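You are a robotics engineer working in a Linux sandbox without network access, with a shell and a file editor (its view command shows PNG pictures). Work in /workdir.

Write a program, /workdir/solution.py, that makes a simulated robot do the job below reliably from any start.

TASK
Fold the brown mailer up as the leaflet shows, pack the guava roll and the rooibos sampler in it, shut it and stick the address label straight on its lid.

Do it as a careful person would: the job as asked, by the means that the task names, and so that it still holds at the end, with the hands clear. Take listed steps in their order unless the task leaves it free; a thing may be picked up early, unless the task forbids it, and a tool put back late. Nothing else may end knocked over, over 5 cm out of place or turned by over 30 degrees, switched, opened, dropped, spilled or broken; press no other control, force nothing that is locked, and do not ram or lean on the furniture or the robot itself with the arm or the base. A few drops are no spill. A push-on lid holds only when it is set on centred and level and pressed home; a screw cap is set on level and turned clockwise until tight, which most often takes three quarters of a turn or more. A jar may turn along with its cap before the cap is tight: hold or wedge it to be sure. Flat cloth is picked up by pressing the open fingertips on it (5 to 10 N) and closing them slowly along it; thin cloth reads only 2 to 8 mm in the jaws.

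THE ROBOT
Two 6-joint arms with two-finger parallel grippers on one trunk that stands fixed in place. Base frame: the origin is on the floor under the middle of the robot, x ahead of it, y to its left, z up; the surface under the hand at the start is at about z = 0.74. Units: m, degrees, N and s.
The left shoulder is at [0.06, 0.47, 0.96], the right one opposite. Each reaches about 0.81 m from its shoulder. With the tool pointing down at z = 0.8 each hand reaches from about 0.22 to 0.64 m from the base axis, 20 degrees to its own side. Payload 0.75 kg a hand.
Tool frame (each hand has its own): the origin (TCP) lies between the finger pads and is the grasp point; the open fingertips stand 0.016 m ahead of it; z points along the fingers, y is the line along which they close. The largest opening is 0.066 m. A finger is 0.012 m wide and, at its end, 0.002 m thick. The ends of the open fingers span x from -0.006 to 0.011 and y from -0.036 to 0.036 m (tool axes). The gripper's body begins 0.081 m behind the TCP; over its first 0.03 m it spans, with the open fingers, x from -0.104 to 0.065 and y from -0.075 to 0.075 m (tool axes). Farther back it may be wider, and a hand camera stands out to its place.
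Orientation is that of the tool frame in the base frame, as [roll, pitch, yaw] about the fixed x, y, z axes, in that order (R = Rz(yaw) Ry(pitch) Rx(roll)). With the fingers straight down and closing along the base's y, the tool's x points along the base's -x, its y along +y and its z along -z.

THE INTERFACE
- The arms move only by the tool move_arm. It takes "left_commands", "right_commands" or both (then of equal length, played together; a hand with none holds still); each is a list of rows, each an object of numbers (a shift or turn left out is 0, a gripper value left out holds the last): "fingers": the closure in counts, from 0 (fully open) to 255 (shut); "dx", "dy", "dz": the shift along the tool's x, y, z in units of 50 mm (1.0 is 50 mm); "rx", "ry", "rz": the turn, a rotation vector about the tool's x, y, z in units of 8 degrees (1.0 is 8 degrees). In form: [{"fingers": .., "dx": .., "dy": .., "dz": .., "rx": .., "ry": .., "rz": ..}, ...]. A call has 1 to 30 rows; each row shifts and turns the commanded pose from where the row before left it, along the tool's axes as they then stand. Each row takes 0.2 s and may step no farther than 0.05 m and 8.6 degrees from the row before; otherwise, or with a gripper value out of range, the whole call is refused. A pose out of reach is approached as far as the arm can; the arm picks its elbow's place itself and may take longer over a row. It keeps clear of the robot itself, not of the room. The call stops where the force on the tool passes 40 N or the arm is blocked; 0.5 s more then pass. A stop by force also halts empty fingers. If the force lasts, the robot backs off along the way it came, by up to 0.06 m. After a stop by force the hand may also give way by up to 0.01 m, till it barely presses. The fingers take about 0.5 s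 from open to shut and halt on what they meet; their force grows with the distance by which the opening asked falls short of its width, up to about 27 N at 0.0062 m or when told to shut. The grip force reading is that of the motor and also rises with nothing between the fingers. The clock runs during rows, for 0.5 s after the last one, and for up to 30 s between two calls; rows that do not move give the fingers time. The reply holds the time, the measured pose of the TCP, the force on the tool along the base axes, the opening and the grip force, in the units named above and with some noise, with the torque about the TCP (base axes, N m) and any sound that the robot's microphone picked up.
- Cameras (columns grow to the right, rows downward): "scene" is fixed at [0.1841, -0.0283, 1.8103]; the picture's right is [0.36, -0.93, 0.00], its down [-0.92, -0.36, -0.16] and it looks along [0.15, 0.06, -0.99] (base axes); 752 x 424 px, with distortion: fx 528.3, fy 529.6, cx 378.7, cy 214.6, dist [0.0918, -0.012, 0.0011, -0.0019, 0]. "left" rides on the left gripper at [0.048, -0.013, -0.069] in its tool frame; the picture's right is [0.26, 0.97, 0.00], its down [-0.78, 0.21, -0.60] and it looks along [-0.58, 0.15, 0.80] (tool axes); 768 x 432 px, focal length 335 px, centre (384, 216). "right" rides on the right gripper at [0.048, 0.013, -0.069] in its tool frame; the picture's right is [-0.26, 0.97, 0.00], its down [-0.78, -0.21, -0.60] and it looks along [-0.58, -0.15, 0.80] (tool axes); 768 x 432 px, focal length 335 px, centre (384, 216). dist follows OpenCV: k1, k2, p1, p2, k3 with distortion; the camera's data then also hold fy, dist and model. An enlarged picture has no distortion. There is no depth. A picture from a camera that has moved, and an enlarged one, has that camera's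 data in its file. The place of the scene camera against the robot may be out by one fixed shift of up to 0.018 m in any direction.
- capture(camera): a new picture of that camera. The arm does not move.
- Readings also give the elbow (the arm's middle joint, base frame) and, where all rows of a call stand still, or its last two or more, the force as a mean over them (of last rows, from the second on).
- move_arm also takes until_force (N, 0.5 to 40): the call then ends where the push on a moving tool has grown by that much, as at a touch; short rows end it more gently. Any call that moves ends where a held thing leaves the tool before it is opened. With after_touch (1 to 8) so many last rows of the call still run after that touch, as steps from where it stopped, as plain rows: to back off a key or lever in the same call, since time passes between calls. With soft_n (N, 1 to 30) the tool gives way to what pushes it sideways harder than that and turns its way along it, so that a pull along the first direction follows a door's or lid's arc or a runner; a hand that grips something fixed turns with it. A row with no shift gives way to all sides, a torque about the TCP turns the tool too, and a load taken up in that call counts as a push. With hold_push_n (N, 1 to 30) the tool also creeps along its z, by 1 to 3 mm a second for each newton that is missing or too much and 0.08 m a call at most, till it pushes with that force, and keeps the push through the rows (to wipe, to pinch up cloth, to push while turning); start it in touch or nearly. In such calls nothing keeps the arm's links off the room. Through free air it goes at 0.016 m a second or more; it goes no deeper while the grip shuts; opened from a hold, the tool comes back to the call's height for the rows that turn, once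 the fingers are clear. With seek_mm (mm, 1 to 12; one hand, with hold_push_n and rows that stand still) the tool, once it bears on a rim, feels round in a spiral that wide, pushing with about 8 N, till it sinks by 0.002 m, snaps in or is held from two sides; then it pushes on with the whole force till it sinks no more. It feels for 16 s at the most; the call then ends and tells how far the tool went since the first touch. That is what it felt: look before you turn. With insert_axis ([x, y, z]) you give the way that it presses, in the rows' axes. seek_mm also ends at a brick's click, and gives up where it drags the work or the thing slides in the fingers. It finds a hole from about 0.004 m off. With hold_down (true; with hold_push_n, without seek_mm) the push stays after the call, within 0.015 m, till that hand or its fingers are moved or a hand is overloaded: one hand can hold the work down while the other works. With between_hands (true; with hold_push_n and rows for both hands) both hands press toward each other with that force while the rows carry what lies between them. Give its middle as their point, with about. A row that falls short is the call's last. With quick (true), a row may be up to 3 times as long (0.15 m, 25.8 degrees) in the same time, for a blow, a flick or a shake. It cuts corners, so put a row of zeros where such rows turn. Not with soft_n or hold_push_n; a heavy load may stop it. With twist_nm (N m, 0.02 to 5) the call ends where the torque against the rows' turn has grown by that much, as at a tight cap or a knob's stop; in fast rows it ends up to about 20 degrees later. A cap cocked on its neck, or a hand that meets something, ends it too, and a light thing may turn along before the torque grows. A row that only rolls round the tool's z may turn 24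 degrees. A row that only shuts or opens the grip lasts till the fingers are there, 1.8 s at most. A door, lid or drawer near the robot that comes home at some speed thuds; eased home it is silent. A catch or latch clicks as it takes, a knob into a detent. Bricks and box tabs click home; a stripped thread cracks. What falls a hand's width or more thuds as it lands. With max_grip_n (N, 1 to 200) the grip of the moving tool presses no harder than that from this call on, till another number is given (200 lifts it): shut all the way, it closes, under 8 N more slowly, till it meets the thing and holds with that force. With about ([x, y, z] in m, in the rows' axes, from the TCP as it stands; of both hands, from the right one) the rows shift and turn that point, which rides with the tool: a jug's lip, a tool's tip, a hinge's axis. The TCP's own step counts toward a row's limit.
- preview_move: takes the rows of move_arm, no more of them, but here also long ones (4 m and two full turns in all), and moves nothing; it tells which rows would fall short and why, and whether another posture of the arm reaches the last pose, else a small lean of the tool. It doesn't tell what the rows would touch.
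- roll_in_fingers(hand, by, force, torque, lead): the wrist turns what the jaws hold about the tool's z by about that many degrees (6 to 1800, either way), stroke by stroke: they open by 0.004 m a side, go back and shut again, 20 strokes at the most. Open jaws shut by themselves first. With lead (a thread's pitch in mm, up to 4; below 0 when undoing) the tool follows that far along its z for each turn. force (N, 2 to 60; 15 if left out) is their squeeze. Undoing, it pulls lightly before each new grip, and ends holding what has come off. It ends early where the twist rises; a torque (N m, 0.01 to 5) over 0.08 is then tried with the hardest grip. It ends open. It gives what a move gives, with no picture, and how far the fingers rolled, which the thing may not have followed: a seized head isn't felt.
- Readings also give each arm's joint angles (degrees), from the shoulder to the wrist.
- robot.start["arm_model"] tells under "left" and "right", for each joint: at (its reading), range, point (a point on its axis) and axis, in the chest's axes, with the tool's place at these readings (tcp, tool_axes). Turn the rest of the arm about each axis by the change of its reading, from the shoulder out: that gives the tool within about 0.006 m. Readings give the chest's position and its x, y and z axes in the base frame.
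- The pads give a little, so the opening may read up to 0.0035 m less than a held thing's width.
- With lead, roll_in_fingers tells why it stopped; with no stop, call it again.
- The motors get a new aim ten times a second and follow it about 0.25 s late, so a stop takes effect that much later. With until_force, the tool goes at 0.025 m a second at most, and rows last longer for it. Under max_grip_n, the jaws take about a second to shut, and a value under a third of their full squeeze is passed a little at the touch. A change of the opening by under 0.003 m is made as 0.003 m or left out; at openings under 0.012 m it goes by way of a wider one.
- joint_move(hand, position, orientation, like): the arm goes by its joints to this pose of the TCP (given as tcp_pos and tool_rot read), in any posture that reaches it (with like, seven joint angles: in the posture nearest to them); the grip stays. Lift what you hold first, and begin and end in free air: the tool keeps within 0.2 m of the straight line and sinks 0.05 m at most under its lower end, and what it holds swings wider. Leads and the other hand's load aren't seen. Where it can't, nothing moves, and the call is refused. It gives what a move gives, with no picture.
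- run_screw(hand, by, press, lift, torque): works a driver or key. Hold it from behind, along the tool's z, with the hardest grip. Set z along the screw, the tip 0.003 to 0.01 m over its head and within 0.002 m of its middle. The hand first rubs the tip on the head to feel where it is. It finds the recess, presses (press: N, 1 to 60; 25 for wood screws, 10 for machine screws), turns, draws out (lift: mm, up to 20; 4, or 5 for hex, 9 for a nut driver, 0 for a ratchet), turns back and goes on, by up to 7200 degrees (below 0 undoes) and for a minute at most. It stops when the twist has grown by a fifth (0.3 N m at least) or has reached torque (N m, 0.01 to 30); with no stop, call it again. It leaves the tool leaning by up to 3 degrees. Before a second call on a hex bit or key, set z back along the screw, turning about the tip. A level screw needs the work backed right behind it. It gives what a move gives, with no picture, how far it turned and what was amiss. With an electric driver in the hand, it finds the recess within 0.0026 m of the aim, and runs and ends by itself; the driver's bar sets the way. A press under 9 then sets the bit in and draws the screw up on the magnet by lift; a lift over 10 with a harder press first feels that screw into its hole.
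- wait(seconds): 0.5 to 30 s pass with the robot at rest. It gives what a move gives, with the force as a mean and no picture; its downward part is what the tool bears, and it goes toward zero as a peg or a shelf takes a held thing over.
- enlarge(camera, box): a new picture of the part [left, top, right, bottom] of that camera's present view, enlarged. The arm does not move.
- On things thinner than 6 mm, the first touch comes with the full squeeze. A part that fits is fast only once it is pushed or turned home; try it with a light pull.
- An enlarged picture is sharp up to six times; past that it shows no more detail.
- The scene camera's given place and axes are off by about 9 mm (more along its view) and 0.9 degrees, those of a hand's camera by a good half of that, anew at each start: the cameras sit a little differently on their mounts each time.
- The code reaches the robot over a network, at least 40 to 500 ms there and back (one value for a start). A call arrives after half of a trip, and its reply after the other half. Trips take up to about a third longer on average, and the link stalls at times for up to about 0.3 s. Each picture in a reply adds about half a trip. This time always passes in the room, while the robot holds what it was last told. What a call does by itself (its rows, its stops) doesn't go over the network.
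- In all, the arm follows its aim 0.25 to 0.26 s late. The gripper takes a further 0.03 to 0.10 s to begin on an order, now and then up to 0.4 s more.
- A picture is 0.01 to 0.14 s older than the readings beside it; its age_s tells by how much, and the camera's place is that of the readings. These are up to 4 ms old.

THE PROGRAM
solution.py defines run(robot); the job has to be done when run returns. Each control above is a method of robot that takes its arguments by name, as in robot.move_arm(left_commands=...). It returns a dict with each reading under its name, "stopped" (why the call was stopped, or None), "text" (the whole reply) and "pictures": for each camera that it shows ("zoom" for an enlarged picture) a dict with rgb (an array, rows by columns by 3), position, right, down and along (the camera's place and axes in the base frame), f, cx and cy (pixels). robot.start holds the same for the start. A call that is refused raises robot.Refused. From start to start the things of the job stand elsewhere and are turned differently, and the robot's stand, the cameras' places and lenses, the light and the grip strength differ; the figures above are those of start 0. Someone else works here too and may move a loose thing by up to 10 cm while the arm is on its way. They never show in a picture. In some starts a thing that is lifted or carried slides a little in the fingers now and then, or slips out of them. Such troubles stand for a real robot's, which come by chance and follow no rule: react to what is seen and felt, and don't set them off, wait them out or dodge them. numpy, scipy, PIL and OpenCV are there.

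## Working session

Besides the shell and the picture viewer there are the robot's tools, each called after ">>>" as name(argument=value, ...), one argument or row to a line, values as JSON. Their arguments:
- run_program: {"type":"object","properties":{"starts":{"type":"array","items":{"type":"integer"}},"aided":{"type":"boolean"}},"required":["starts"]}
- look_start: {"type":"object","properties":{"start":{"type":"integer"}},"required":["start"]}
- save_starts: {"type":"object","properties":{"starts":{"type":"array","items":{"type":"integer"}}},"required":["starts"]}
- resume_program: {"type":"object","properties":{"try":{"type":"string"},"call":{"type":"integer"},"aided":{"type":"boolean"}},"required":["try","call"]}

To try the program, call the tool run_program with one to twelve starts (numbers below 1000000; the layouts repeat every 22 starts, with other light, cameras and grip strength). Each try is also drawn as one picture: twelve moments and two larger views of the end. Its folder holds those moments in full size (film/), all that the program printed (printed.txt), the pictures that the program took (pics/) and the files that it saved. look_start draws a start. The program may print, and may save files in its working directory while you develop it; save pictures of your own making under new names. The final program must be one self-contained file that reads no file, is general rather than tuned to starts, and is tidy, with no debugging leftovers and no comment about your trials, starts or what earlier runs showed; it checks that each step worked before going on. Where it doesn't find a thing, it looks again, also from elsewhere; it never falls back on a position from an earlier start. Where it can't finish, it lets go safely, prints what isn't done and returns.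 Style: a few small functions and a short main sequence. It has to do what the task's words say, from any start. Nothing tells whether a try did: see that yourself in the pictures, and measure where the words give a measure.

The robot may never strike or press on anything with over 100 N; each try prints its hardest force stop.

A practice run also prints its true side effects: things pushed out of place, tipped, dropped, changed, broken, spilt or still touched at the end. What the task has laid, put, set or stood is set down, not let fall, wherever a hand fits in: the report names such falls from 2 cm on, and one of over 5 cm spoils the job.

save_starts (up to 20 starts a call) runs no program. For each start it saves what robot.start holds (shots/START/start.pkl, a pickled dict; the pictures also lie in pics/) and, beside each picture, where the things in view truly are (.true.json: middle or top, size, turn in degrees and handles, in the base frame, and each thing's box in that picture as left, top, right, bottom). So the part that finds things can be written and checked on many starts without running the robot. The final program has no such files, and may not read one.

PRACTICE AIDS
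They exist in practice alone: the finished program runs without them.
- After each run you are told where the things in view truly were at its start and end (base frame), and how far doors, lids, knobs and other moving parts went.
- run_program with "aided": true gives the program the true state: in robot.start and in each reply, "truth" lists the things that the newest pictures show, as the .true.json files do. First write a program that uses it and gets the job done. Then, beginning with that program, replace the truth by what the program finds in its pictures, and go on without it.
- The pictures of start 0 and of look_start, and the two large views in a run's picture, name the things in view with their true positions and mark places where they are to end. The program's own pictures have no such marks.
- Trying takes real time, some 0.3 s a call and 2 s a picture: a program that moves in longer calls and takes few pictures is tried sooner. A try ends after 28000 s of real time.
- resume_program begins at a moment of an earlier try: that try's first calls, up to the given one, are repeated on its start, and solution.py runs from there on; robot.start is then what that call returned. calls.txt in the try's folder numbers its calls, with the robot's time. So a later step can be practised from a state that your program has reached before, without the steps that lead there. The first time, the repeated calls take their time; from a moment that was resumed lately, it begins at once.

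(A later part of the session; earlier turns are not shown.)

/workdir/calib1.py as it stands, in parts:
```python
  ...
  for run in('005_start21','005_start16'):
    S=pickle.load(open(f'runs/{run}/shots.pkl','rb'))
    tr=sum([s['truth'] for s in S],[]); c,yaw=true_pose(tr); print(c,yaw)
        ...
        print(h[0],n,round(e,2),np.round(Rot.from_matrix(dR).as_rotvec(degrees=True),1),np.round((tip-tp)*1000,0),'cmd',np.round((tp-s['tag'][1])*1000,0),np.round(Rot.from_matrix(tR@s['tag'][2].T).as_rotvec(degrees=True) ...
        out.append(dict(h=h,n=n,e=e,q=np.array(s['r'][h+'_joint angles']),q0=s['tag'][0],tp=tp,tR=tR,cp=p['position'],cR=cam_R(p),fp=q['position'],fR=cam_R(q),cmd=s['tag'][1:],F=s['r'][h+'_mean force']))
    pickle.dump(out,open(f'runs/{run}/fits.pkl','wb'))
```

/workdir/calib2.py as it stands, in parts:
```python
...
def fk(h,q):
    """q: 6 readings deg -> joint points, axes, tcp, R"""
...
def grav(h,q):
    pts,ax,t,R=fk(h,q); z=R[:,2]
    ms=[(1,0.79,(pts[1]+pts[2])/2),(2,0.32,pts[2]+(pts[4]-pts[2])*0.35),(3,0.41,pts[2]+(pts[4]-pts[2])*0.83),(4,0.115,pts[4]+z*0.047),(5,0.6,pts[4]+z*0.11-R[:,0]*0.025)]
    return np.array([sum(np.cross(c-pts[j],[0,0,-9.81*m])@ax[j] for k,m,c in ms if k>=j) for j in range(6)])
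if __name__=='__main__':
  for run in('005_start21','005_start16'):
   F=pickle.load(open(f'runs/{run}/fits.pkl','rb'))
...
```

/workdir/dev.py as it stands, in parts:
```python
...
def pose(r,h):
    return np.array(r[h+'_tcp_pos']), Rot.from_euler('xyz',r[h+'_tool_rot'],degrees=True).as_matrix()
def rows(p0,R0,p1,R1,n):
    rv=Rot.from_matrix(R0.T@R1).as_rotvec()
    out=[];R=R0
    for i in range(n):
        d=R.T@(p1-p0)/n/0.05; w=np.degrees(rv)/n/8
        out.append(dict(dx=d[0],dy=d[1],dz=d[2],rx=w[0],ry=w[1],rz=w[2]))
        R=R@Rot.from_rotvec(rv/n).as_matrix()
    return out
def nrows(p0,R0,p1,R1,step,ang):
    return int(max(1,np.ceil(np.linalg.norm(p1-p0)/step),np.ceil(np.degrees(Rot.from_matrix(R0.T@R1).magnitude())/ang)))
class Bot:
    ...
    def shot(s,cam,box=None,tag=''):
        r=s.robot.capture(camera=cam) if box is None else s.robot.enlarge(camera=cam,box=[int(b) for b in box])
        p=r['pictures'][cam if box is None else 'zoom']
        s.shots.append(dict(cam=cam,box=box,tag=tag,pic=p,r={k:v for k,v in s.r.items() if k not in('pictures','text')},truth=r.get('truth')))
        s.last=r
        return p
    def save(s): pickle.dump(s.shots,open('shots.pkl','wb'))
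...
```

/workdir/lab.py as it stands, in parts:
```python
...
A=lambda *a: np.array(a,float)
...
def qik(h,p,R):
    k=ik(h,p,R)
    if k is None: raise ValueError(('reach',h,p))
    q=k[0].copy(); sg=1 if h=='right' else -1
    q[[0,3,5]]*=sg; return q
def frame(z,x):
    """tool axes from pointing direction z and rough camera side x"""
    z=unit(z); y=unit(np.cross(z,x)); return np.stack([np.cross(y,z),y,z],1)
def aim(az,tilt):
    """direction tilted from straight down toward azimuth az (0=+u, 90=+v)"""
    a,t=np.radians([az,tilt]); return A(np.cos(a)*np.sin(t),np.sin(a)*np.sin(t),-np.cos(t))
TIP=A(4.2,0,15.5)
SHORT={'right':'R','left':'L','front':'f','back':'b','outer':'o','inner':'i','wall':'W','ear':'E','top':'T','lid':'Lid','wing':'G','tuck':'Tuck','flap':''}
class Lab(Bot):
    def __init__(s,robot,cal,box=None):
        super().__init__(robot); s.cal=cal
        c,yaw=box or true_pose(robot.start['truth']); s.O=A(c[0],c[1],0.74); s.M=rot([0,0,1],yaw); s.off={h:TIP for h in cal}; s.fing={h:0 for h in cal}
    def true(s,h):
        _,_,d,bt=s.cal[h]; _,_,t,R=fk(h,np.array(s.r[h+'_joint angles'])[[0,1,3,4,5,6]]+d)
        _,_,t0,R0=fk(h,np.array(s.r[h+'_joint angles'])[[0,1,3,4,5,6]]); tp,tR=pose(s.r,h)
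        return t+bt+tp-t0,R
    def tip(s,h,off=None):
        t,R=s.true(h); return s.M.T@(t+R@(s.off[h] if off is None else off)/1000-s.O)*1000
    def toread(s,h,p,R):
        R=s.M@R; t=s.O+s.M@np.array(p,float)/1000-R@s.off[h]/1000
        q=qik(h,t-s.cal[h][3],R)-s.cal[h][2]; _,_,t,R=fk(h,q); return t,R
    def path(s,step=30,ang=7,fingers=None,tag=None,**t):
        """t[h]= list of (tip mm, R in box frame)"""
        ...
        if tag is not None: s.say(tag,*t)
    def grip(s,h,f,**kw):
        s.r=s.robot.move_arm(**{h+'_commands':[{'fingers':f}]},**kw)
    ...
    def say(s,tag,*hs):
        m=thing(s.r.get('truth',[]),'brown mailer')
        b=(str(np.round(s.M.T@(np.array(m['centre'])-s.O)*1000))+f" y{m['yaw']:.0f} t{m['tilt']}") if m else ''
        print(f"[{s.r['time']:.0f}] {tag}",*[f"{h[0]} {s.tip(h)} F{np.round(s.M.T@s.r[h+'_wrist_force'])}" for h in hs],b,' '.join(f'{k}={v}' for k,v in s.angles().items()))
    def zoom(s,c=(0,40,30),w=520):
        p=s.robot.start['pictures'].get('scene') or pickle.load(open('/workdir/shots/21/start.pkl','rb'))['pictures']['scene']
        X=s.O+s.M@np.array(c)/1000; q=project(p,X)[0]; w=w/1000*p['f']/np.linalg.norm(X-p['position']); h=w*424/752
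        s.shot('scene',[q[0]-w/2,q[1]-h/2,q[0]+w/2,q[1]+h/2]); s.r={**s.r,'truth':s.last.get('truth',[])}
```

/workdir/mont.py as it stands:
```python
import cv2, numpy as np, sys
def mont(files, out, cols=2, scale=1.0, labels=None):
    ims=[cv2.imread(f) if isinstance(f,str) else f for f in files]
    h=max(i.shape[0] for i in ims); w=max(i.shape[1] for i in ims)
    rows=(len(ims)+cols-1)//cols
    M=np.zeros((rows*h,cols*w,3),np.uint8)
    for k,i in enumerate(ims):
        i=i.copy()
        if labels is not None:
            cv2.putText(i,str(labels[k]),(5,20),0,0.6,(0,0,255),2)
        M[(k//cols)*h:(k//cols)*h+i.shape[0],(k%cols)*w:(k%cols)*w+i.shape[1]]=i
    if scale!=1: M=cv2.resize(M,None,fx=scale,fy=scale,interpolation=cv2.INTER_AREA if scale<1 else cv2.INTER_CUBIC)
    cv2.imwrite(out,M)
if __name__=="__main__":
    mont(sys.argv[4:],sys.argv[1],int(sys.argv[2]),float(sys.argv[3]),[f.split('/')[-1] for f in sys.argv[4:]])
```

>>> run_program(
  starts=[21],
  aided=true,
)

```text
start 21: the program ran to its end; ended at 17 s after 21 calls; force stops 0; side effects: parcel is still touched; picture: runs/007_start21/film.png
truly, at the start (base frame, m): brown mailer middle [0.325, -0.013, 0.741], turned -91.0 degrees; guava roll middle [0.374, 0.287, 0.748], turned 177.0 degrees; brown mailer inside top [0.329, -0.013, 0.743], turned -91.0 degrees; rooibos sampler middle [0.407, 0.42, 0.749], turned 110.0 degrees; address label middle [0.282, -0.319, 0.815], turned -119.0 degrees; brown mailer right outer wall middle [0.322, -0.136, 0.741], turned to -0.0 degrees (shut 90.0, open 0.0); brown mailer back wall middle [0.411, -0.015, 0.741], turned to -0.0 degrees (shut 90.0, open 0.0); brown mailer right back ear middle [0.407, -0.13, 0.741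], turned to 0.0 degrees (shut 90.0, open 0.0); brown mailer right wall top middle [0.322, -0.169, 0.741], turned to 0.0 degrees (shut 90.0, open 0.0); brown mailer front wall middle [0.239, -0.011, 0.741], turned to 0.0 degrees (shut 90.0, open 0.0); brown mailer right front ear middle [0.238, -0.126, 0.741], turned to -0.0 degrees (shut 90.0, open 0.0); brown mailer right inner wall middle [0.321, -0.201, 0.741], turned to 0.0 degrees (shut 90.0, open 0.0); brown mailer right lid wing middle [0.494, -0.12, 0.741], turned to 0.0 degrees (shut 90.0, open 0.0); brown mailer lid middle [0.496, -0.017, 0.741], turned to -0.0 degrees (shut 90.0, open 0.0); brown mailer left outer wall middle [0.328, 0.11, 0.741], turned to -0.0 degrees (shut 90.0, open 0.0); brown mailer left back ear middle [0.412, 0.1, 0.741], turned to 0.0 degrees (shut 90.0, open 0.0)
truly, at the end (base frame, m): brown mailer middle [0.327, -0.021, 0.741], turned -91.0 degrees; guava roll middle [0.375, 0.284, 0.748], turned 178.0 degrees; brown mailer inside top [0.331, -0.021, 0.743], turned -91.0 degrees; rooibos sampler middle [0.407, 0.42, 0.749], turned 110.0 degrees; address label middle [0.282, -0.319, 0.815], turned -119.0 degrees; brown mailer left inner wall middle [0.33, 0.167, 0.742], turned to -0.0 degrees (shut 90.0, open 0.0); brown mailer left wall top middle [0.33, 0.135, 0.742], turned to -0.0 degrees (shut 90.0, open 0.0); brown mailer back wall middle [0.413, -0.022, 0.741], turned to -0.0 degrees (shut 90.0, open 0.0); brown mailer right outer wall middle [0.325, -0.144, 0.742], turned to 0.1 degrees (shut 90.0, open 0.0); brown mailer left outer wall middle [0.329, 0.102, 0.742], turned to 0.0 degrees (shut 90.0, open 0.0); brown mailer front wall middle [0.241, -0.019, 0.742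], turned to 0.0 degrees (shut 90.0, open 0.0); brown mailer right back ear middle [0.41, -0.137, 0.742], turned to 0.0 degrees (shut 90.0, open 0.0); brown mailer right front ear middle [0.24, -0.134, 0.742], turned to 0.0 degrees (shut 90.0, open 0.0); brown mailer right wall top middle [0.324, -0.177, 0.742], turned to -0.0 degrees (shut 90.0, open 0.0); brown mailer left front ear middle [0.244, 0.096, 0.742], turned to 0.0 degrees (shut 90.0, open 0.0); brown mailer left back ear middle [0.414, 0.092, 0.742], turned to 0.0 degrees (shut 90.0, open 0.0)
truly, parts that move: brown mailer right outer wall turns from 90 (shut) to 0 (open) degrees: -0 at the start, -0 to 0.1 on the way, 0.1 at the end; brown mailer back wall turns from 90 (shut) to 0 (open) degrees: -0 at the start, -0 to -0 on the way, -0 at the end; brown mailer right back ear turns from 90 (shut) to 0 (open) degrees: 0 at the start, 0 to 0 on the way, 0 at the end; brown mailer right wall top turns from 90 (shut) to 0 (open) degrees: 0 at the start, 0 to 0 on the way, -0 at the end; brown mailer front wall turns from 90 (shut) to 0 (open) degrees: 0 at the start, 0 to 0 on the way, 0 at the end; brown mailer right front ear turns from 90 (shut) to 0 (open) degrees: -0 at the start, -0 to -0 on the way, 0 at the end; brown mailer right inner wall turns from 90 (shut) to 0 (open) degrees: 0 at the start, 0 to 0 on the way, -0 at the end; brown mailer right lid wing turns from 90 (shut) to 0 (open) degrees: 0 at the start, 0 to 0 on the way, 0 at the end
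[2] above r [ 36.6   0.9 104.7] F[-4.  3.  2.] l [-238.1    0.8  105.9] F[1. 3. 4.] [-0. -0.  1.] y-91 t0 
[4] near r [35.1  0.6 29.6] F[-2.  1.  4.] l [-230.     0.3   23.3] F[-3. -7.  7.] [-0. -0.  1.] y-91 t0 
[5] z10 r [35.7  0.7 18.9] F[-1. -0.  4.] l [-229.2    1.1   14.4] F[-4. -7.  7.] [-0. -0.  1.] y-91 t0 
[6] z5 r [35.5  1.4 15.3] F[-1.  1.  4.] l [-229.1    0.8    8.9] F[-3. -8.  6.] [-0. -0.  1.] y-91 t0 
[6] z0 r [35.5  1.2 10.4] F[-1.  1.  5.] l [-229.1    0.5    3.8] F[-3. -7.  7.] [-0. -0.  1.] y-91 t0 
[7] z-5 r [35.7  0.8  4.6] F[-1.  1.  5.] l [-228.4    0.4    1.7] F[ -8. -10.  17.] [-0. -0.  1.] y-91 t0 
[8] z-10 r [35.   1.5  3.3] F[ 4. -3. 11.] l [-228.     0.9    1.8] F[-6. -5. 13.] [-1. -0.  1.] y-91 t0 
[9] u222 l [-226.9    1.6    1.6] F[-20. -11.  21.] [-1.  1.  1.] y-91 t0 
[10] u216 l [-220.9    4.     1.7] F[-18.  -9.  18.] [-1.  1.  1.] y-91 t0 
[11] u210 l [-216.     6.5    1.8] F[-14.  -8.   9.] [1. 1. 1.] y-91 t0 
[12] u204 l [-209.7    6.8    2. ] F[-15.  -8.  12.] [7. 2. 1.] y-91 t0 
[13] u204 z4 l [-209.     3.6    1.7] F[-9.  0.  2.] [8. 2. 1.] y-91 t0 
[14] u204 z10 l [-208.9    0.7    2. ] F[-6.  5. -8.] [8. 2. 1.] y-91 t0 
[15] u202 z16 l [-203.    -1.2    8.9] F[ 2.  4. -9.] [8. 2. 1.] y-91 t0 
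[16] u198 z24 l [-197.9   -1.5   18.7] F[  1.   5. -10.] [8. 2. 1.] y-91 t0 
[16] u190 z35 l [-192.8   -4.3   27. ] F[-1. -3. -8.] [8. 2. 1.] y-91 t0
```

```bash
cd /workdir; cat > solution.py <<'E'
import sys; sys.path.insert(0,'/workdir')
from lab import *
def run(robot):
    b=Lab(robot,pickle.load(open('/workdir/cal21.pkl','rb')))
    RR=frame(aim(180,25),[0,-1,0]); 
    RL=frame(aim(0,20),[0,-1,0]); b.off['left']=A(4.2,33,15.5)
    b.grip('right',255)
    b.path(right=([60,0,100],RR),left=([-240,0,100],RL),tag='above')
    b.zoom()
    b.path(right=([60,0,20],RR),left=([-230,0,20],RL),tag='near')
    for z in (-5,-10,-15,-20):
        b.path(right=([60,0,z],RR),left=([-230,0,max(z,-5)],RL),tag=f'z{z}')
    for u in (222,216,210,204):
        b.path(left=([-u,0,-1],RL),tag=f'u{u}')
    b.shot('left')
    for u,z in ((202,6),(200,12),(198,18),(194,26),(188,36),(175,50)):
        b.path(left=([-u,0,z],RL),tag=f'u{u} z{z}')
    b.shot('left'); b.zoom()
    b.save()
E
```

```text
(no output)
```

>>> run_program(
  starts=[21],
  aided=true,
)

```text
start 21: the program ran to its end; ended at 13 s after 15 calls; force stops 1, the hardest at 40 N; side effects: parcel is still touched; parcel left inner is still touched; picture: runs/008_start21/film.png
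truly, at the start (base frame, m): brown mailer middle [0.325, -0.013, 0.741], turned -91.0 degrees; guava roll middle [0.374, 0.287, 0.748], turned 177.0 degrees; brown mailer inside top [0.329, -0.013, 0.743], turned -91.0 degrees; rooibos sampler middle [0.407, 0.42, 0.749], turned 110.0 degrees; address label middle [0.282, -0.319, 0.815], turned -119.0 degrees; brown mailer right outer wall middle [0.322, -0.136, 0.741], turned to -0.0 degrees (shut 90.0, open 0.0); brown mailer back wall middle [0.411, -0.015, 0.741], turned to -0.0 degrees (shut 90.0, open 0.0); brown mailer right back ear middle [0.407, -0.13, 0.741], turned to 0.0 degrees (shut 90.0, open 0.0); brown mailer right wall top middle [0.322, -0.169, 0.741], turned to 0.0 degrees (shut 90.0, open 0.0); brown mailer front wall middle [0.239, -0.011, 0.741], turned to 0.0 degrees (shut 90.0, open 0.0); brown mailer right front ear middle [0.238, -0.126, 0.741], turned to -0.0 degrees (shut 90.0, open 0.0); brown mailer right inner wall middle [0.321, -0.201, 0.741], turned to 0.0 degrees (shut 90.0, open 0.0); brown mailer right lid wing middle [0.494, -0.12, 0.741], turned to 0.0 degrees (shut 90.0, open 0.0); brown mailer lid middle [0.496, -0.017, 0.741], turned to -0.0 degrees (shut 90.0, open 0.0); brown mailer left outer wall middle [0.328, 0.11, 0.741], turned to -0.0 degrees (shut 90.0, open 0.0); brown mailer left back ear middle [0.412, 0.1, 0.741], turned to 0.0 degrees (shut 90.0, open 0.0)
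truly, at the end (base frame, m): brown mailer middle [0.329, -0.009, 0.741], turned -92.0 degrees; guava roll middle [0.374, 0.287, 0.748], turned 177.0 degrees; brown mailer inside top [0.333, -0.009, 0.743], turned -92.0 degrees; rooibos sampler middle [0.407, 0.42, 0.749], turned 110.0 degrees; address label middle [0.282, -0.319, 0.815], turned -119.0 degrees; brown mailer left inner wall middle [0.334, 0.179, 0.742], turned to -0.0 degrees (shut 90.0, open 0.0); brown mailer left wall top middle [0.333, 0.147, 0.742], turned to 0.0 degrees (shut 90.0, open 0.0); brown mailer right outer wall middle [0.325, -0.132, 0.742], turned to 0.0 degrees (shut 90.0, open 0.0); brown mailer left outer wall middle [0.332, 0.114, 0.742], turned to 0.0 degrees (shut 90.0, open 0.0); brown mailer right wall top middle [0.324, -0.164, 0.742], turned to -0.0 degrees (shut 90.0, open 0.0); brown mailer right back ear middle [0.41, -0.126, 0.742], turned to 0.0 degrees (shut 90.0, open 0.0); brown mailer back wall middle [0.415, -0.011, 0.741], turned to -0.0 degrees (shut 90.0, open 0.0); brown mailer right front ear middle [0.24, -0.121, 0.742], turned to 0.0 degrees (shut 90.0, open 0.0); brown mailer front wall middle [0.243, -0.006, 0.742], turned to 0.0 degrees (shut 90.0, open 0.0); brown mailer left back ear middle [0.417, 0.104, 0.742], turned to 0.0 degrees (shut 90.0, open 0.0); brown mailer left front ear middle [0.247, 0.109, 0.742], turned to 0.0 degrees (shut 90.0, open 0.0)
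truly, parts that move: brown mailer right outer wall turns from 90 (shut) to 0 (open) degrees: -0 at the start, -0 to -0 on the way, 0 at the end; brown mailer back wall turns from 90 (shut) to 0 (open) degrees: -0 at the start, -0 to -0 on the way, -0 at the end; brown mailer right back ear turns from 90 (shut) to 0 (open) degrees: 0 at the start, 0 to 0 on the way, 0 at the end; brown mailer right wall top turns from 90 (shut) to 0 (open) degrees: 0 at the start, 0 to 0 on the way, -0 at the end; brown mailer front wall turns from 90 (shut) to 0 (open) degrees: 0 at the start, 0 to 0 on the way, 0 at the end; brown mailer right front ear turns from 90 (shut) to 0 (open) degrees: -0 at the start, -0 to -0 on the way, 0 at the end; brown mailer right inner wall turns from 90 (shut) to 0 (open) degrees: 0 at the start, 0 to 0 on the way, -0 at the end; brown mailer right lid wing turns from 90 (shut) to 0 (open) degrees: 0 at the start, 0 to 0 on the way, 0 at the end
[3] above r [ 60.4  -1.9 101.6] F[-6.  5.  1.] l [-241.9    5.2  107.8] F[0. 1. 5.] [-0. -0.  1.] y-91 t0 
[5] near r [56.5  1.8 29.6] F[-0.  0.  5.] l [-229.3    4.1   26.9] F[-1.  1.  4.] [-0. -0.  1.] y-91 t0 
[6] z-5 r [56.6  1.2  3.7] F[-1.  1.  4.] l [-229.1    3.     2.2] F[-1. -1.  6.] [-0. -0.  1.] y-91 t0 
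[7] z-10 r [55.2  2.2  3.3] F[ 6. -4. 15.] l [-229.1    3.1    1.8] F[ 0. -2.  6.] [-1.  1.  1.] y-91 t0 
[8] z-15 r [54.2  3.1  3.1] F[11. -8. 21.] l [-229.2    3.2    1.8] F[-1. -2.  6.] [-2.  2.  1.] y-91 t0 
[8] z-20 r [51.6  4.5  3.2] F[15. -9. 26.] l [-229.2    3.3    1.7] F[-1. -2.  5.] [-4.  3.  1.] y-92 t0 
[9] u222 l [-225.2    1.8    2.7] F[-6. -8.  4.] [-5.  3.  1.] y-92 t0 
[10] u216 l [-220.7    1.9    2.4] F[-10. -10.   5.] [-5.  3.  1.] y-92 t0 
[11] u210 l [-220.3    2.1    1.7] F[-20. -13.  12.] [-5.  3.  1.] y-92 t0 
[12] u204 l [-220.1    2.2    1.7] F[-30. -16.  19.] [-5.  3.  1.] y-92 t0 
STOP stopped in row 1 (left hand): the force on the tool passed its limit at 40 N (the readings are from after the stop); the commanded pose is now the measured one
[13] abort l [-220.3    2.1    1.7] F[-2.  0.  4.] [-4.  4.  1.] y-92 t0
```

```bash
cd /workdir; python3 - <<'E'
from lab import *
from calib2 import grav
import matplotlib; matplotlib.use('Agg'); import matplotlib.pyplot as plt
fig,ax=plt.subplots(3,6,figsize=(20,10))
for run,col in(('005_start21','r'),('005_start16','b')):
  S=pickle.load(open(f'runs/{run}/shots.pkl','rb'))
  for h,mk in(('left','o'),('right','x')):
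    X=[]
    for s in S[1:]:
        if s['cam']!=h: continue
        r=s['r']; tp,tR=pose(r,h); q=qik(h,tp,tR); qc=qik(h,*s['tag'][1:]); e=qc-q
        if abs(e).max()>4: continue
        pts,a,t,R=fk(h,q); tau=np.cross(a,t-pts)@r[h+'_mean force']+a@r[h+'_torque']
        X.append((e,tau,q-s['tag'][0][[0,1,3,4,5,6]],grav(h,q)))
    X=np.array(X)
    for j in range(6):
        ax[0,j].plot(X[:,0,j],X[:,1,j],col+mk); ax[1,j].plot(X[:,2,j],X[:,0,j],col+mk); ax[2,j].plot(X[:,3,j],X[:,0,j],col+mk)
        ax[0,j].set_title('tau vs e'); ax[1,j].set_title('e vs dq'); ax[2,j].set_title('e vs grav')
plt.tight_layout(); plt.savefig('v/a.png',dpi=75)
E
```

```text
Traceback (most recent call last):
  File "<stdin>", line 3, in <module>
ModuleNotFoundError: No module named 'matplotlib'
```

View /workdir/v/a.png

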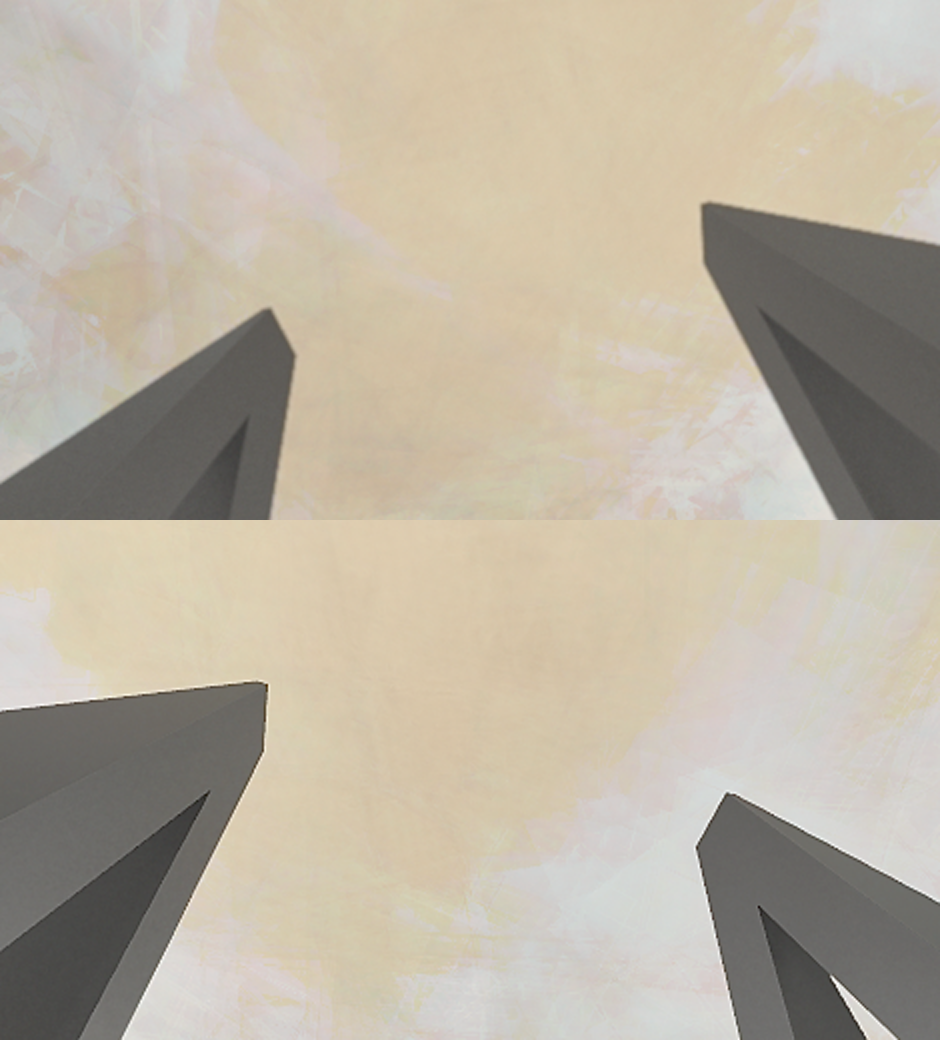

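```bash
cd /workdir; cat > plot.py <<'E'
import numpy as np, cv2
def panel(series,title='',w=260,h=220,line=False):
    im=np.full((h,w,3),255,np.uint8)
    xs=np.hstack([s[0] for s in series]); ys=np.hstack([s[1] for s in series])
    x0,x1,y0,y1=xs.min(),xs.max()+1e-9,ys.min(),ys.max()+1e-9
    f=lambda x,y:(int(10+(x-x0)/(x1-x0)*(w-20)),int(h-20-(y-y0)/(y1-y0)*(h-40)))
    cv2.line(im,f(0,y0),f(0,y1),(200,200,200)); cv2.line(im,f(x0,0),f(x1,0),(200,200,200))
    C=[(0,0,255),(255,0,0),(0,160,0),(0,160,220),(160,0,160),(0,0,0)]
    for k,s in enumerate(series):
        P=[f(x,y) for x,y in zip(*s)]
        for p in P: cv2.circle(im,p,2,C[k%6],-1)
        if line: cv2.polylines(im,[np.array(P)],False,C[k%6])
    cv2.putText(im,f'{title} y {y0:.2f}..{y1:.2f}',(2,12),0,0.4,(0,0,0)); cv2.putText(im,f'x {x0:.2f}..{x1:.2f}',(2,h-4),0,0.4,(0,0,0))
    cv2.rectangle(im,(0,0),(w-1,h-1),(0,0,0)); return im
E
python3 - <<'E'
from lab import *
from calib2 import grav
from plot import panel
from mont import mont
XS=[]
for run in('005_start21','005_start16'):
  S=pickle.load(open(f'runs/{run}/shots.pkl','rb'))
  for h in('left','right'):
    X=[]
    for s in S[1:]:
        if s['cam']!=h: continue
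        r=s['r']; tp,tR=pose(r,h); q=qik(h,tp,tR); qc=qik(h,*s['tag'][1:]); e=qc-q
        if abs(e).max()>2.2: continue
        pts,a,t,R=fk(h,q); tau=np.cross(a,t-pts)@r[h+'_mean force']+a@r[h+'_torque']
        X.append((e,tau,q-s['tag'][0][[0,1,3,4,5,6]],grav(h,q)))
    XS.append(np.array(X))
P=[panel([(X[:,a,j],X[:,b,j]) for X in XS],t+str(j)) for a,b,t in((0,1,'tau/e'),(2,0,'e/dq'),(2,1,'tau/dq')) for j in range(6)]
mont(P,'v/a.png',6)
E
```

```text
(no output)
```

View /workdir/v/a.png

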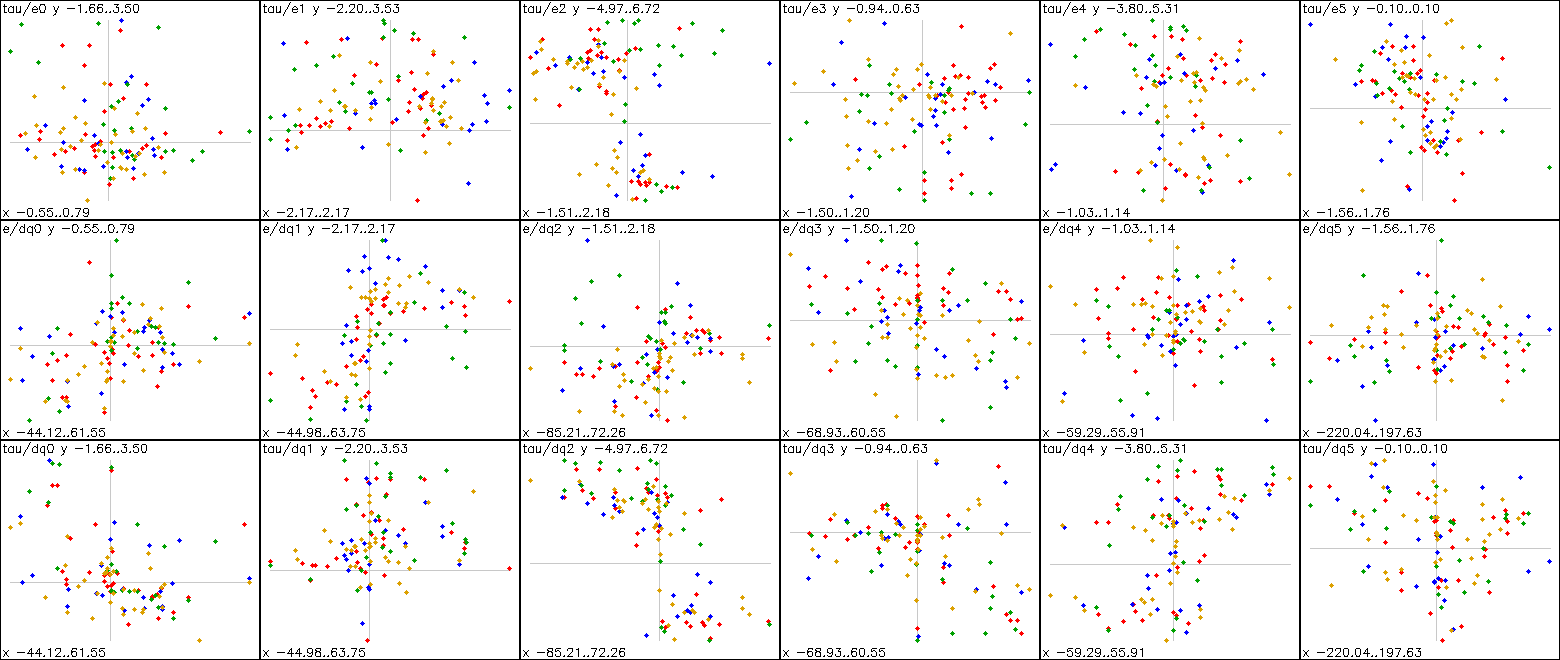

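```bash
cd /workdir; cat > solution.py <<'E'
import sys; sys.path.insert(0,'/workdir')
from lab import *
def run(robot):
    b=Bot(robot); log=[]
    for q0 in (A(48,25,85,15,65,30),):
        def go(q,**k):
            b.go(**{h:fk(h,q)[2:] for h in('left','right')},**k); log.append((q.copy(),{k:v for k,v in b.r.items() if k not in('text','truth','pictures')}))
        q0=q0+[-12,-14,0,0,0,0]
        go(q0)
        for j in range(6):
            for d in (2,4,3.5,3,2.5,2,1,0,-2,-1.5,-1,-0.5,0):
                q=q0.copy(); q[j]+=d; go(q)
        for k in range(3):
            b.r=robot.wait(seconds=2); log.append((q0.copy(),{k:v for k,v in b.r.items() if k not in('text','truth','pictures')}))
    pickle.dump(log,open('log.pkl','wb'))
E
cat > an1.py <<'E'
from lab import *
from plot import panel
from mont import mont
import sys
P=[[],[],[]]; XS=[]
for run in sys.argv[1:]:
    L=pickle.load(open(f'runs/{run}/log.pkl','rb'))
    for h in('left','right'):
        XS.append(np.array([(q,q-qik(h,*pose(r,h)),np.r_[r[h+'_wrist_force'],r[h+'_torque']]) for q,r in L]))
P=[panel([(X[1+13*j:14+13*j,0,j]-X[0,0,j],X[1+13*j:14+13*j,1,j]) for X in XS],'e'+str(j),line=True) for j in range(6)]
P+=[panel([(np.arange(len(X)),X[:,1,j]) for X in XS],'e(t)'+str(j),line=True) for j in range(6)]
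P+=[panel([(np.arange(len(X)),X[:,2,j]) for X in XS],'F(t)'+str(j),line=True) for j in range(6)]
mont(P,'v/a.png',6)
E
```

```text
(no output)
```

>>> run_program(
  starts=[21,5],
)

```text
start 21: the program ran to its end; ended at 77 s after 82 calls; force stops 0; side effects: none; picture: runs/009_start21/film.png
truly, at the start (base frame, m): brown mailer middle [0.325, -0.013, 0.741], turned -91.0 degrees; guava roll middle [0.374, 0.287, 0.748], turned 177.0 degrees; brown mailer inside top [0.329, -0.013, 0.743], turned -91.0 degrees; rooibos sampler middle [0.407, 0.42, 0.749], turned 110.0 degrees; address label middle [0.282, -0.319, 0.815], turned -119.0 degrees; brown mailer right outer wall middle [0.322, -0.136, 0.741], turned to -0.0 degrees (shut 90.0, open 0.0); brown mailer back wall middle [0.411, -0.015, 0.741], turned to -0.0 degrees (shut 90.0, open 0.0); brown mailer right back ear middle [0.407, -0.13, 0.741], turned to 0.0 degrees (shut 90.0, open 0.0); brown mailer right wall top middle [0.322, -0.169, 0.741], turned to 0.0 degrees (shut 90.0, open 0.0); brown mailer front wall middle [0.239, -0.011, 0.741], turned to 0.0 degrees (shut 90.0, open 0.0); brown mailer right front ear middle [0.238, -0.126, 0.741], turned to -0.0 degrees (shut 90.0, open 0.0); brown mailer right inner wall middle [0.321, -0.201, 0.741], turned to 0.0 degrees (shut 90.0, open 0.0); brown mailer right lid wing middle [0.494, -0.12, 0.741], turned to 0.0 degrees (shut 90.0, open 0.0); brown mailer lid middle [0.496, -0.017, 0.741], turned to -0.0 degrees (shut 90.0, open 0.0); brown mailer left outer wall middle [0.328, 0.11, 0.741], turned to -0.0 degrees (shut 90.0, open 0.0); brown mailer left back ear middle [0.412, 0.1, 0.741], turned to 0.0 degrees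 (shut 90.0, open 0.0)
truly, at the end (base frame, m): brown mailer middle [0.325, -0.013, 0.741], turned -91.0 degrees; guava roll middle [0.374, 0.287, 0.748], turned 177.0 degrees; brown mailer inside top [0.329, -0.013, 0.743], turned -91.0 degrees; rooibos sampler middle [0.407, 0.42, 0.749], turned 110.0 degrees; address label middle [0.282, -0.319, 0.815], turned -119.0 degrees; brown mailer left back ear middle [0.412, 0.1, 0.741], turned to 0.0 degrees (shut 90.0, open 0.0); brown mailer right back ear middle [0.407, -0.13, 0.741], turned to 0.0 degrees (shut 90.0, open 0.0); brown mailer left wall top middle [0.329, 0.143, 0.741], turned to 0.0 degrees (shut 90.0, open 0.0); brown mailer left inner wall middle [0.329, 0.175, 0.741], turned to 0.0 degrees (shut 90.0, open 0.0); brown mailer right lid wing middle [0.494, -0.12, 0.741], turned to 0.0 degrees (shut 90.0, open 0.0); brown mailer left outer wall middle [0.328, 0.11, 0.741], turned to -0.0 degrees (shut 90.0, open 0.0); brown mailer left lid wing middle [0.499, 0.087, 0.741], turned to 0.0 degrees (shut 90.0, open 0.0); brown mailer right outer wall middle [0.322, -0.136, 0.741], turned to -0.0 degrees (shut 90.0, open 0.0); brown mailer right wall top middle [0.322, -0.169, 0.741], turned to 0.0 degrees (shut 90.0, open 0.0); brown mailer right inner wall middle [0.321, -0.201, 0.741], turned to 0.0 degrees (shut 90.0, open 0.0); brown mailer back wall middle [0.411, -0.015, 0.741], turned to -0.0 degrees (shut 90.0, open 0.0)
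truly, parts that move: brown mailer right outer wall turns from 90 (shut) to 0 (open) degrees: -0 at the start, -0 to -0 on the way, -0 at the end; brown mailer back wall turns from 90 (shut) to 0 (open) degrees: -0 at the start, -0 to -0 on the way, -0 at the end; brown mailer right back ear turns from 90 (shut) to 0 (open) degrees: 0 at the start, 0 to 0 on the way, 0 at the end; brown mailer right wall top turns from 90 (shut) to 0 (open) degrees: 0 at the start, 0 to 0 on the way, 0 at the end; brown mailer front wall turns from 90 (shut) to 0 (open) degrees: 0 at the start, 0 to 0 on the way, 0 at the end; brown mailer right front ear turns from 90 (shut) to 0 (open) degrees: -0 at the start, -0 to -0 on the way, -0 at the end; brown mailer right inner wall turns from 90 (shut) to 0 (open) degrees: 0 at the start, 0 to 0 on the way, 0 at the end; brown mailer right lid wing turns from 90 (shut) to 0 (open) degrees: 0 at the start, 0 to 0 on the way, 0 at the end

start 5: the program ran to its end; ended at 77 s after 82 calls; force stops 0; side effects: none; picture: runs/009_start5/film.png
truly, at the start (base frame, m): brown mailer middle [0.284, -0.131, 0.741], turned -119.0 degrees; guava roll middle [0.528, 0.207, 0.748], turned 27.0 degrees; brown mailer inside top [0.287, -0.133, 0.743], turned -119.0 degrees; rooibos sampler middle [0.323, 0.231, 0.749], turned -140.0 degrees; address label middle [0.296, -0.539, 0.815], turned -101.0 degrees; brown mailer right lid wing middle [0.385, -0.304, 0.741], turned to 0.0 degrees (shut 90.0, open 0.0); brown mailer right back ear middle [0.303, -0.273, 0.741], turned to 0.0 degrees (shut 90.0, open 0.0); brown mailer left front ear middle [0.265, 0.01, 0.741], turned to -0.0 degrees (shut 90.0, open 0.0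); brown mailer lid middle [0.434, -0.213, 0.741], turned to -0.0 degrees (shut 90.0, open 0.0); brown mailer left wall top middle [0.359, 0.005, 0.741], turned to 0.0 degrees (shut 90.0, open 0.0); brown mailer left outer wall middle [0.343, -0.023, 0.741], turned to -0.0 degrees (shut 90.0, open 0.0); brown mailer left inner wall middle [0.374, 0.034, 0.741], turned to 0.0 degrees (shut 90.0, open 0.0); brown mailer back wall middle [0.36, -0.173, 0.741], turned to -0.0 degrees (shut 90.0, open 0.0); brown mailer tuck flap middle [0.504, -0.252, 0.741], turned to -0.0 degrees (shut 90.0, open 0.0); brown mailer right outer wall middle [0.225, -0.239, 0.741], turned to -0.0 degrees (shut 90.0, open 0.0); brown mailer right wall top middle [0.209, -0.268, 0.741], turned to 0.0 degrees (shut 90.0, open 0.0)
truly, at the end (base frame, m): brown mailer middle [0.284, -0.131, 0.741], turned -119.0 degrees; guava roll middle [0.528, 0.207, 0.748], turned 27.0 degrees; brown mailer inside top [0.287, -0.133, 0.743], turned -119.0 degrees; rooibos sampler middle [0.323, 0.231, 0.749], turned -140.0 degrees; address label middle [0.296, -0.539, 0.815], turned -101.0 degrees; brown mailer lid middle [0.434, -0.213, 0.741], turned to -0.0 degrees (shut 90.0, open 0.0); brown mailer back wall middle [0.36, -0.173, 0.741], turned to -0.0 degrees (shut 90.0, open 0.0); brown mailer left lid wing middle [0.484, -0.123, 0.741], turned to 0.0 degrees (shut 90.0, open 0.0); brown mailer left back ear middle [0.413, -0.071, 0.741], turned to 0.0 degrees (shut 90.0, open 0.0); brown mailer tuck flap middle [0.504, -0.252, 0.741], turned to -0.0 degrees (shut 90.0, open 0.0); brown mailer left inner wall middle [0.374, 0.034, 0.741], turned to 0.0 degrees (shut 90.0, open 0.0); brown mailer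 left outer wall middle [0.343, -0.023, 0.741], turned to -0.0 degrees (shut 90.0, open 0.0); brown mailer right lid wing middle [0.385, -0.304, 0.741], turned to 0.0 degrees (shut 90.0, open 0.0); brown mailer right back ear middle [0.303, -0.273, 0.741], turned to 0.0 degrees (shut 90.0, open 0.0); brown mailer left wall top middle [0.359, 0.005, 0.741], turned to 0.0 degrees (shut 90.0, open 0.0); white plug middle [0.381, 0.356, 0.746], turned 170.0 degrees
truly, parts that move: brown mailer right lid wing turns from 90 (shut) to 0 (open) degrees: 0 at the start, 0 to 0 on the way, 0 at the end; brown mailer right back ear turns from 90 (shut) to 0 (open) degrees: 0 at the start, 0 to 0 on the way, 0 at the end; brown mailer left front ear turns from 90 (shut) to 0 (open) degrees: -0 at the start, -0 to -0 on the way, -0 at the end; brown mailer lid turns from 90 (shut) to 0 (open) degrees: -0 at the start, -0 to -0 on the way, -0 at the end; brown mailer left wall top turns from 90 (shut) to 0 (open) degrees: 0 at the start, 0 to 0 on the way, 0 at the end; brown mailer left outer wall turns from 90 (shut) to 0 (open) degrees: -0 at the start, -0 to -0 on the way, -0 at the end; brown mailer left inner wall turns from 90 (shut) to 0 (open) degrees: 0 at the start, 0 to 0 on the way, 0 at the end; brown mailer back wall turns from 90 (shut) to 0 (open) degrees: -0 at the start, -0 to -0 on the way, -0 at the end
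```

```bash
cd /workdir; ls runs; python3 an1.py $(ls runs | tail -2)
```

```text
003_start3
004_start11
005_start16
005_start21
006_start21
007_start21
008_start21
009_start21
009_start5
```

View /workdir/v/a.png

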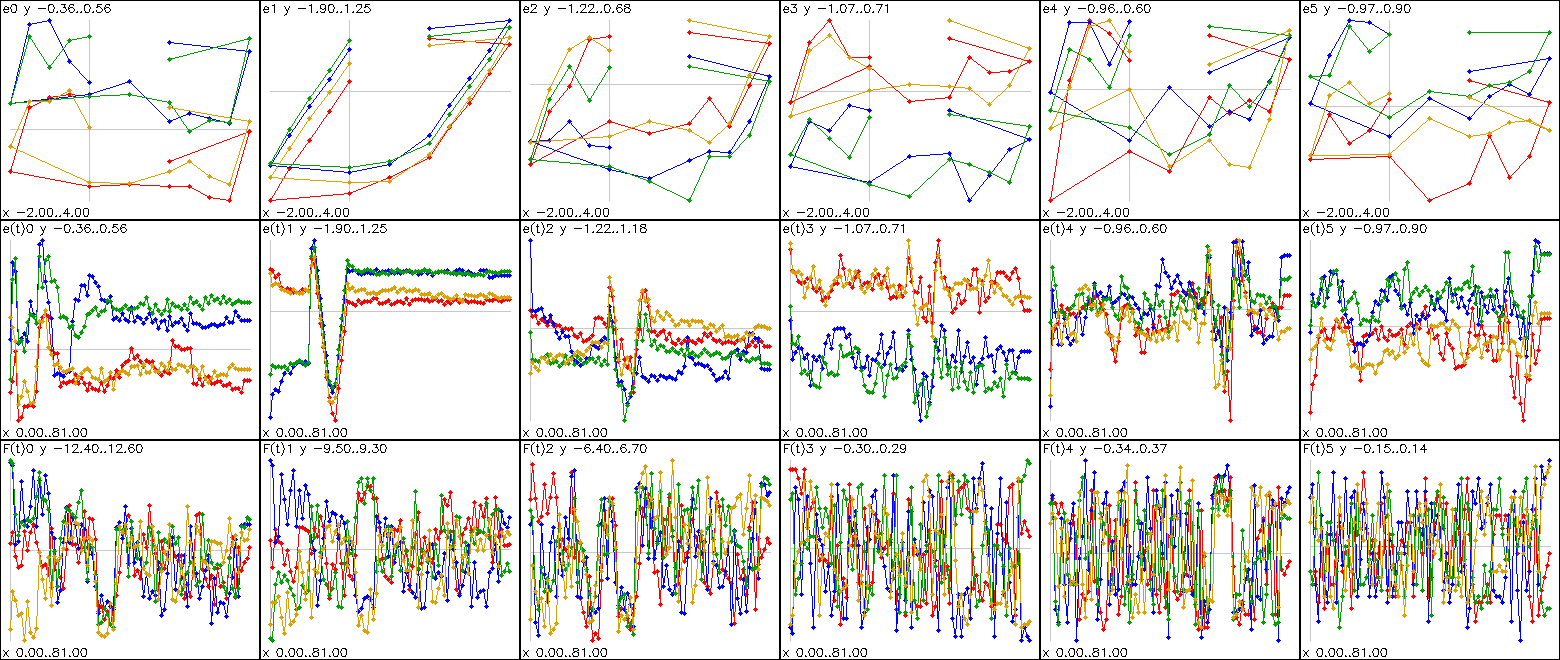

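```bash
cd /workdir
python3 - <<'E'
s=open('/workdir/lab.py').read()
i=s.index("    def toread"); j=s.index("    def grip")
s=s[:i]+'''    def joints(s,h,p,R):
        R=s.M@R; t=s.O+s.M@np.array(p,float)/1000-R@s.off[h]/1000
        return qik(h,t-s.cal[h][3],R)-s.cal[h][2]
    def qread(s,h): return qik(h,*pose(s.r,h))
    def path(s,step=25,ang=6,fingers=None,tag=None,push=None,hold=0,**t):
        """t[h]= list of (tip mm, R in box frame); push[h]= force (box frame) the tip should exert"""
        kw={k:t.pop(k) for k in list(t) if k not in('left','right')}
        t={h:(v if isinstance(v,list) else [v]) for h,v in t.items()}
        push=push or {}
        cur={h:(s.des[h][0]+s.des[h][1]@(s.off[h]-s.des[h][2]),s.des[h][1]) if h in s.des else (s.tip(h),s.M.T@s.true(h)[1]) for h in t}
        Q={h:[s.joints(h,*cur[h])] for h in t}
        for i in range(max(map(len,t.values()))):
            nx={h:t[h][min(i,len(t[h])-1)][:2] for h in t}; nx={h:(np.array(p,float),R) for h,(p,R) in nx.items()}
            n=max(nrows(*cur[h],*nx[h],step,ang) for h in t)
            for h in t:
                rv=Rot.from_matrix(cur[h][1].T@nx[h][1]).as_rotvec()
                Q[h]+=[s.joints(h,cur[h][0]+(nx[h][0]-cur[h][0])*k/n,cur[h][1]@Rot.from_rotvec(rv*k/n).as_matrix()) for k in range(1,n+1)]
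            cur=nx
        R={h:[] for h in t}
        for i in range(1,len(Q[h])):
            nx={}
            for h in t:
                q=Q[h][i]; s.dirn[h]=np.clip(s.dirn[h]+(q-Q[h][i-1])/0.15,-1,1); e=BIAS+DEAD*s.dirn[h]
                if h in push:
                    pts,ax,tc,Rt=fk(h,q); tau=np.cross(ax,tc+Rt@s.off[h]/1000-pts)@(s.M@np.array(push[h],float))
                    s.dirn[h]=np.clip(s.dirn[h]+tau/0.3,-1,1); e=BIAS+DEAD*s.dirn[h]+np.degrees(tau/KP)
                nx[h]=fk(h,q+e)[2:]
            n=max(nrows(*s.cmd[h],*nx[h],0.049,8.5) for h in t)
            for h in t: R[h]+=rows(*s.cmd[h],*nx[h],n); s.cmd[h]=nx[h]
        for h in t: R[h]+=[{} for _ in range(hold)]; s.des[h]=(*cur[h],s.off[h])
        if fingers is not None:
            for h in R: R[h][0]['fingers']=fingers
        for k in range(0,len(R[h]),30):
            s.r=s.robot.move_arm(**{h+'_commands':R[h][k:k+30] for h in R},**kw)
            if s.r['stopped']:
                print('STOP',s.r['stopped'])
                if 'passed its limit' in s.r['stopped'] or 'blocked' in s.r['stopped']: s.say('abort',*t); s.zoom(); s.save(); raise SystemExit
                for h in t: s.cmd[h]=pose(s.r,h); del s.des[h]
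                break
        if tag is not None: s.say(tag,*t)
'''+s[j:]
s=s.replace("s.fing={h:0 for h in cal}","s.des={}; s.dirn={h:np.zeros(6) for h in cal}")
s=s.replace("TIP=A(4.2,0,15.5)","TIP=A(4.2,0,15.5)\nBIAS=A(0,-0.35,-0.15,0,0,0); DEAD=A(0.15,1.05,0.45,0.2,0.3,0.2); KP=A(100,100,100,40,25,10)")
open('/workdir/lab.py','w').write(s)
E
cat > solution.py <<'E'
import sys; sys.path.insert(0,'/workdir')
from lab import *
def run(robot):
    b=Lab(robot,pickle.load(open('/workdir/cal21.pkl','rb')))
    RR=frame(aim(180,15),[0,-1,0]); 
    RL=frame(aim(0,20),[0,-1,0]); b.off['left']=A(4.2,33,15.5)
    b.grip('right',255)
    b.path(right=([40,0,100],RR),left=([-240,0,100],RL),tag='above')
    b.zoom()
    b.path(right=([40,0,10],RR),left=([-230,0,10],RL),tag='near')
    b.path(right=([40,0,3],RR),left=([-230,0,1],RL),tag='touch')
    for f in (5,10,15):
        b.path(right=([40,0,3],RR),push={'right':[0,0,-f]},tag=f'f{f}')
    for u in (224,220,217):
        b.path(left=([-u,0,1],RL),tag=f'u{u}')
    for u,z in ((215,4),(214,8),(213,12),(211,18),(208,26),(203,36),(195,50)):
        b.path(left=([-u,0,z],RL),tag=f'u{u} z{z}')
    b.shot('left'); b.zoom()
    b.save()
E
```

```text
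(no output)
```

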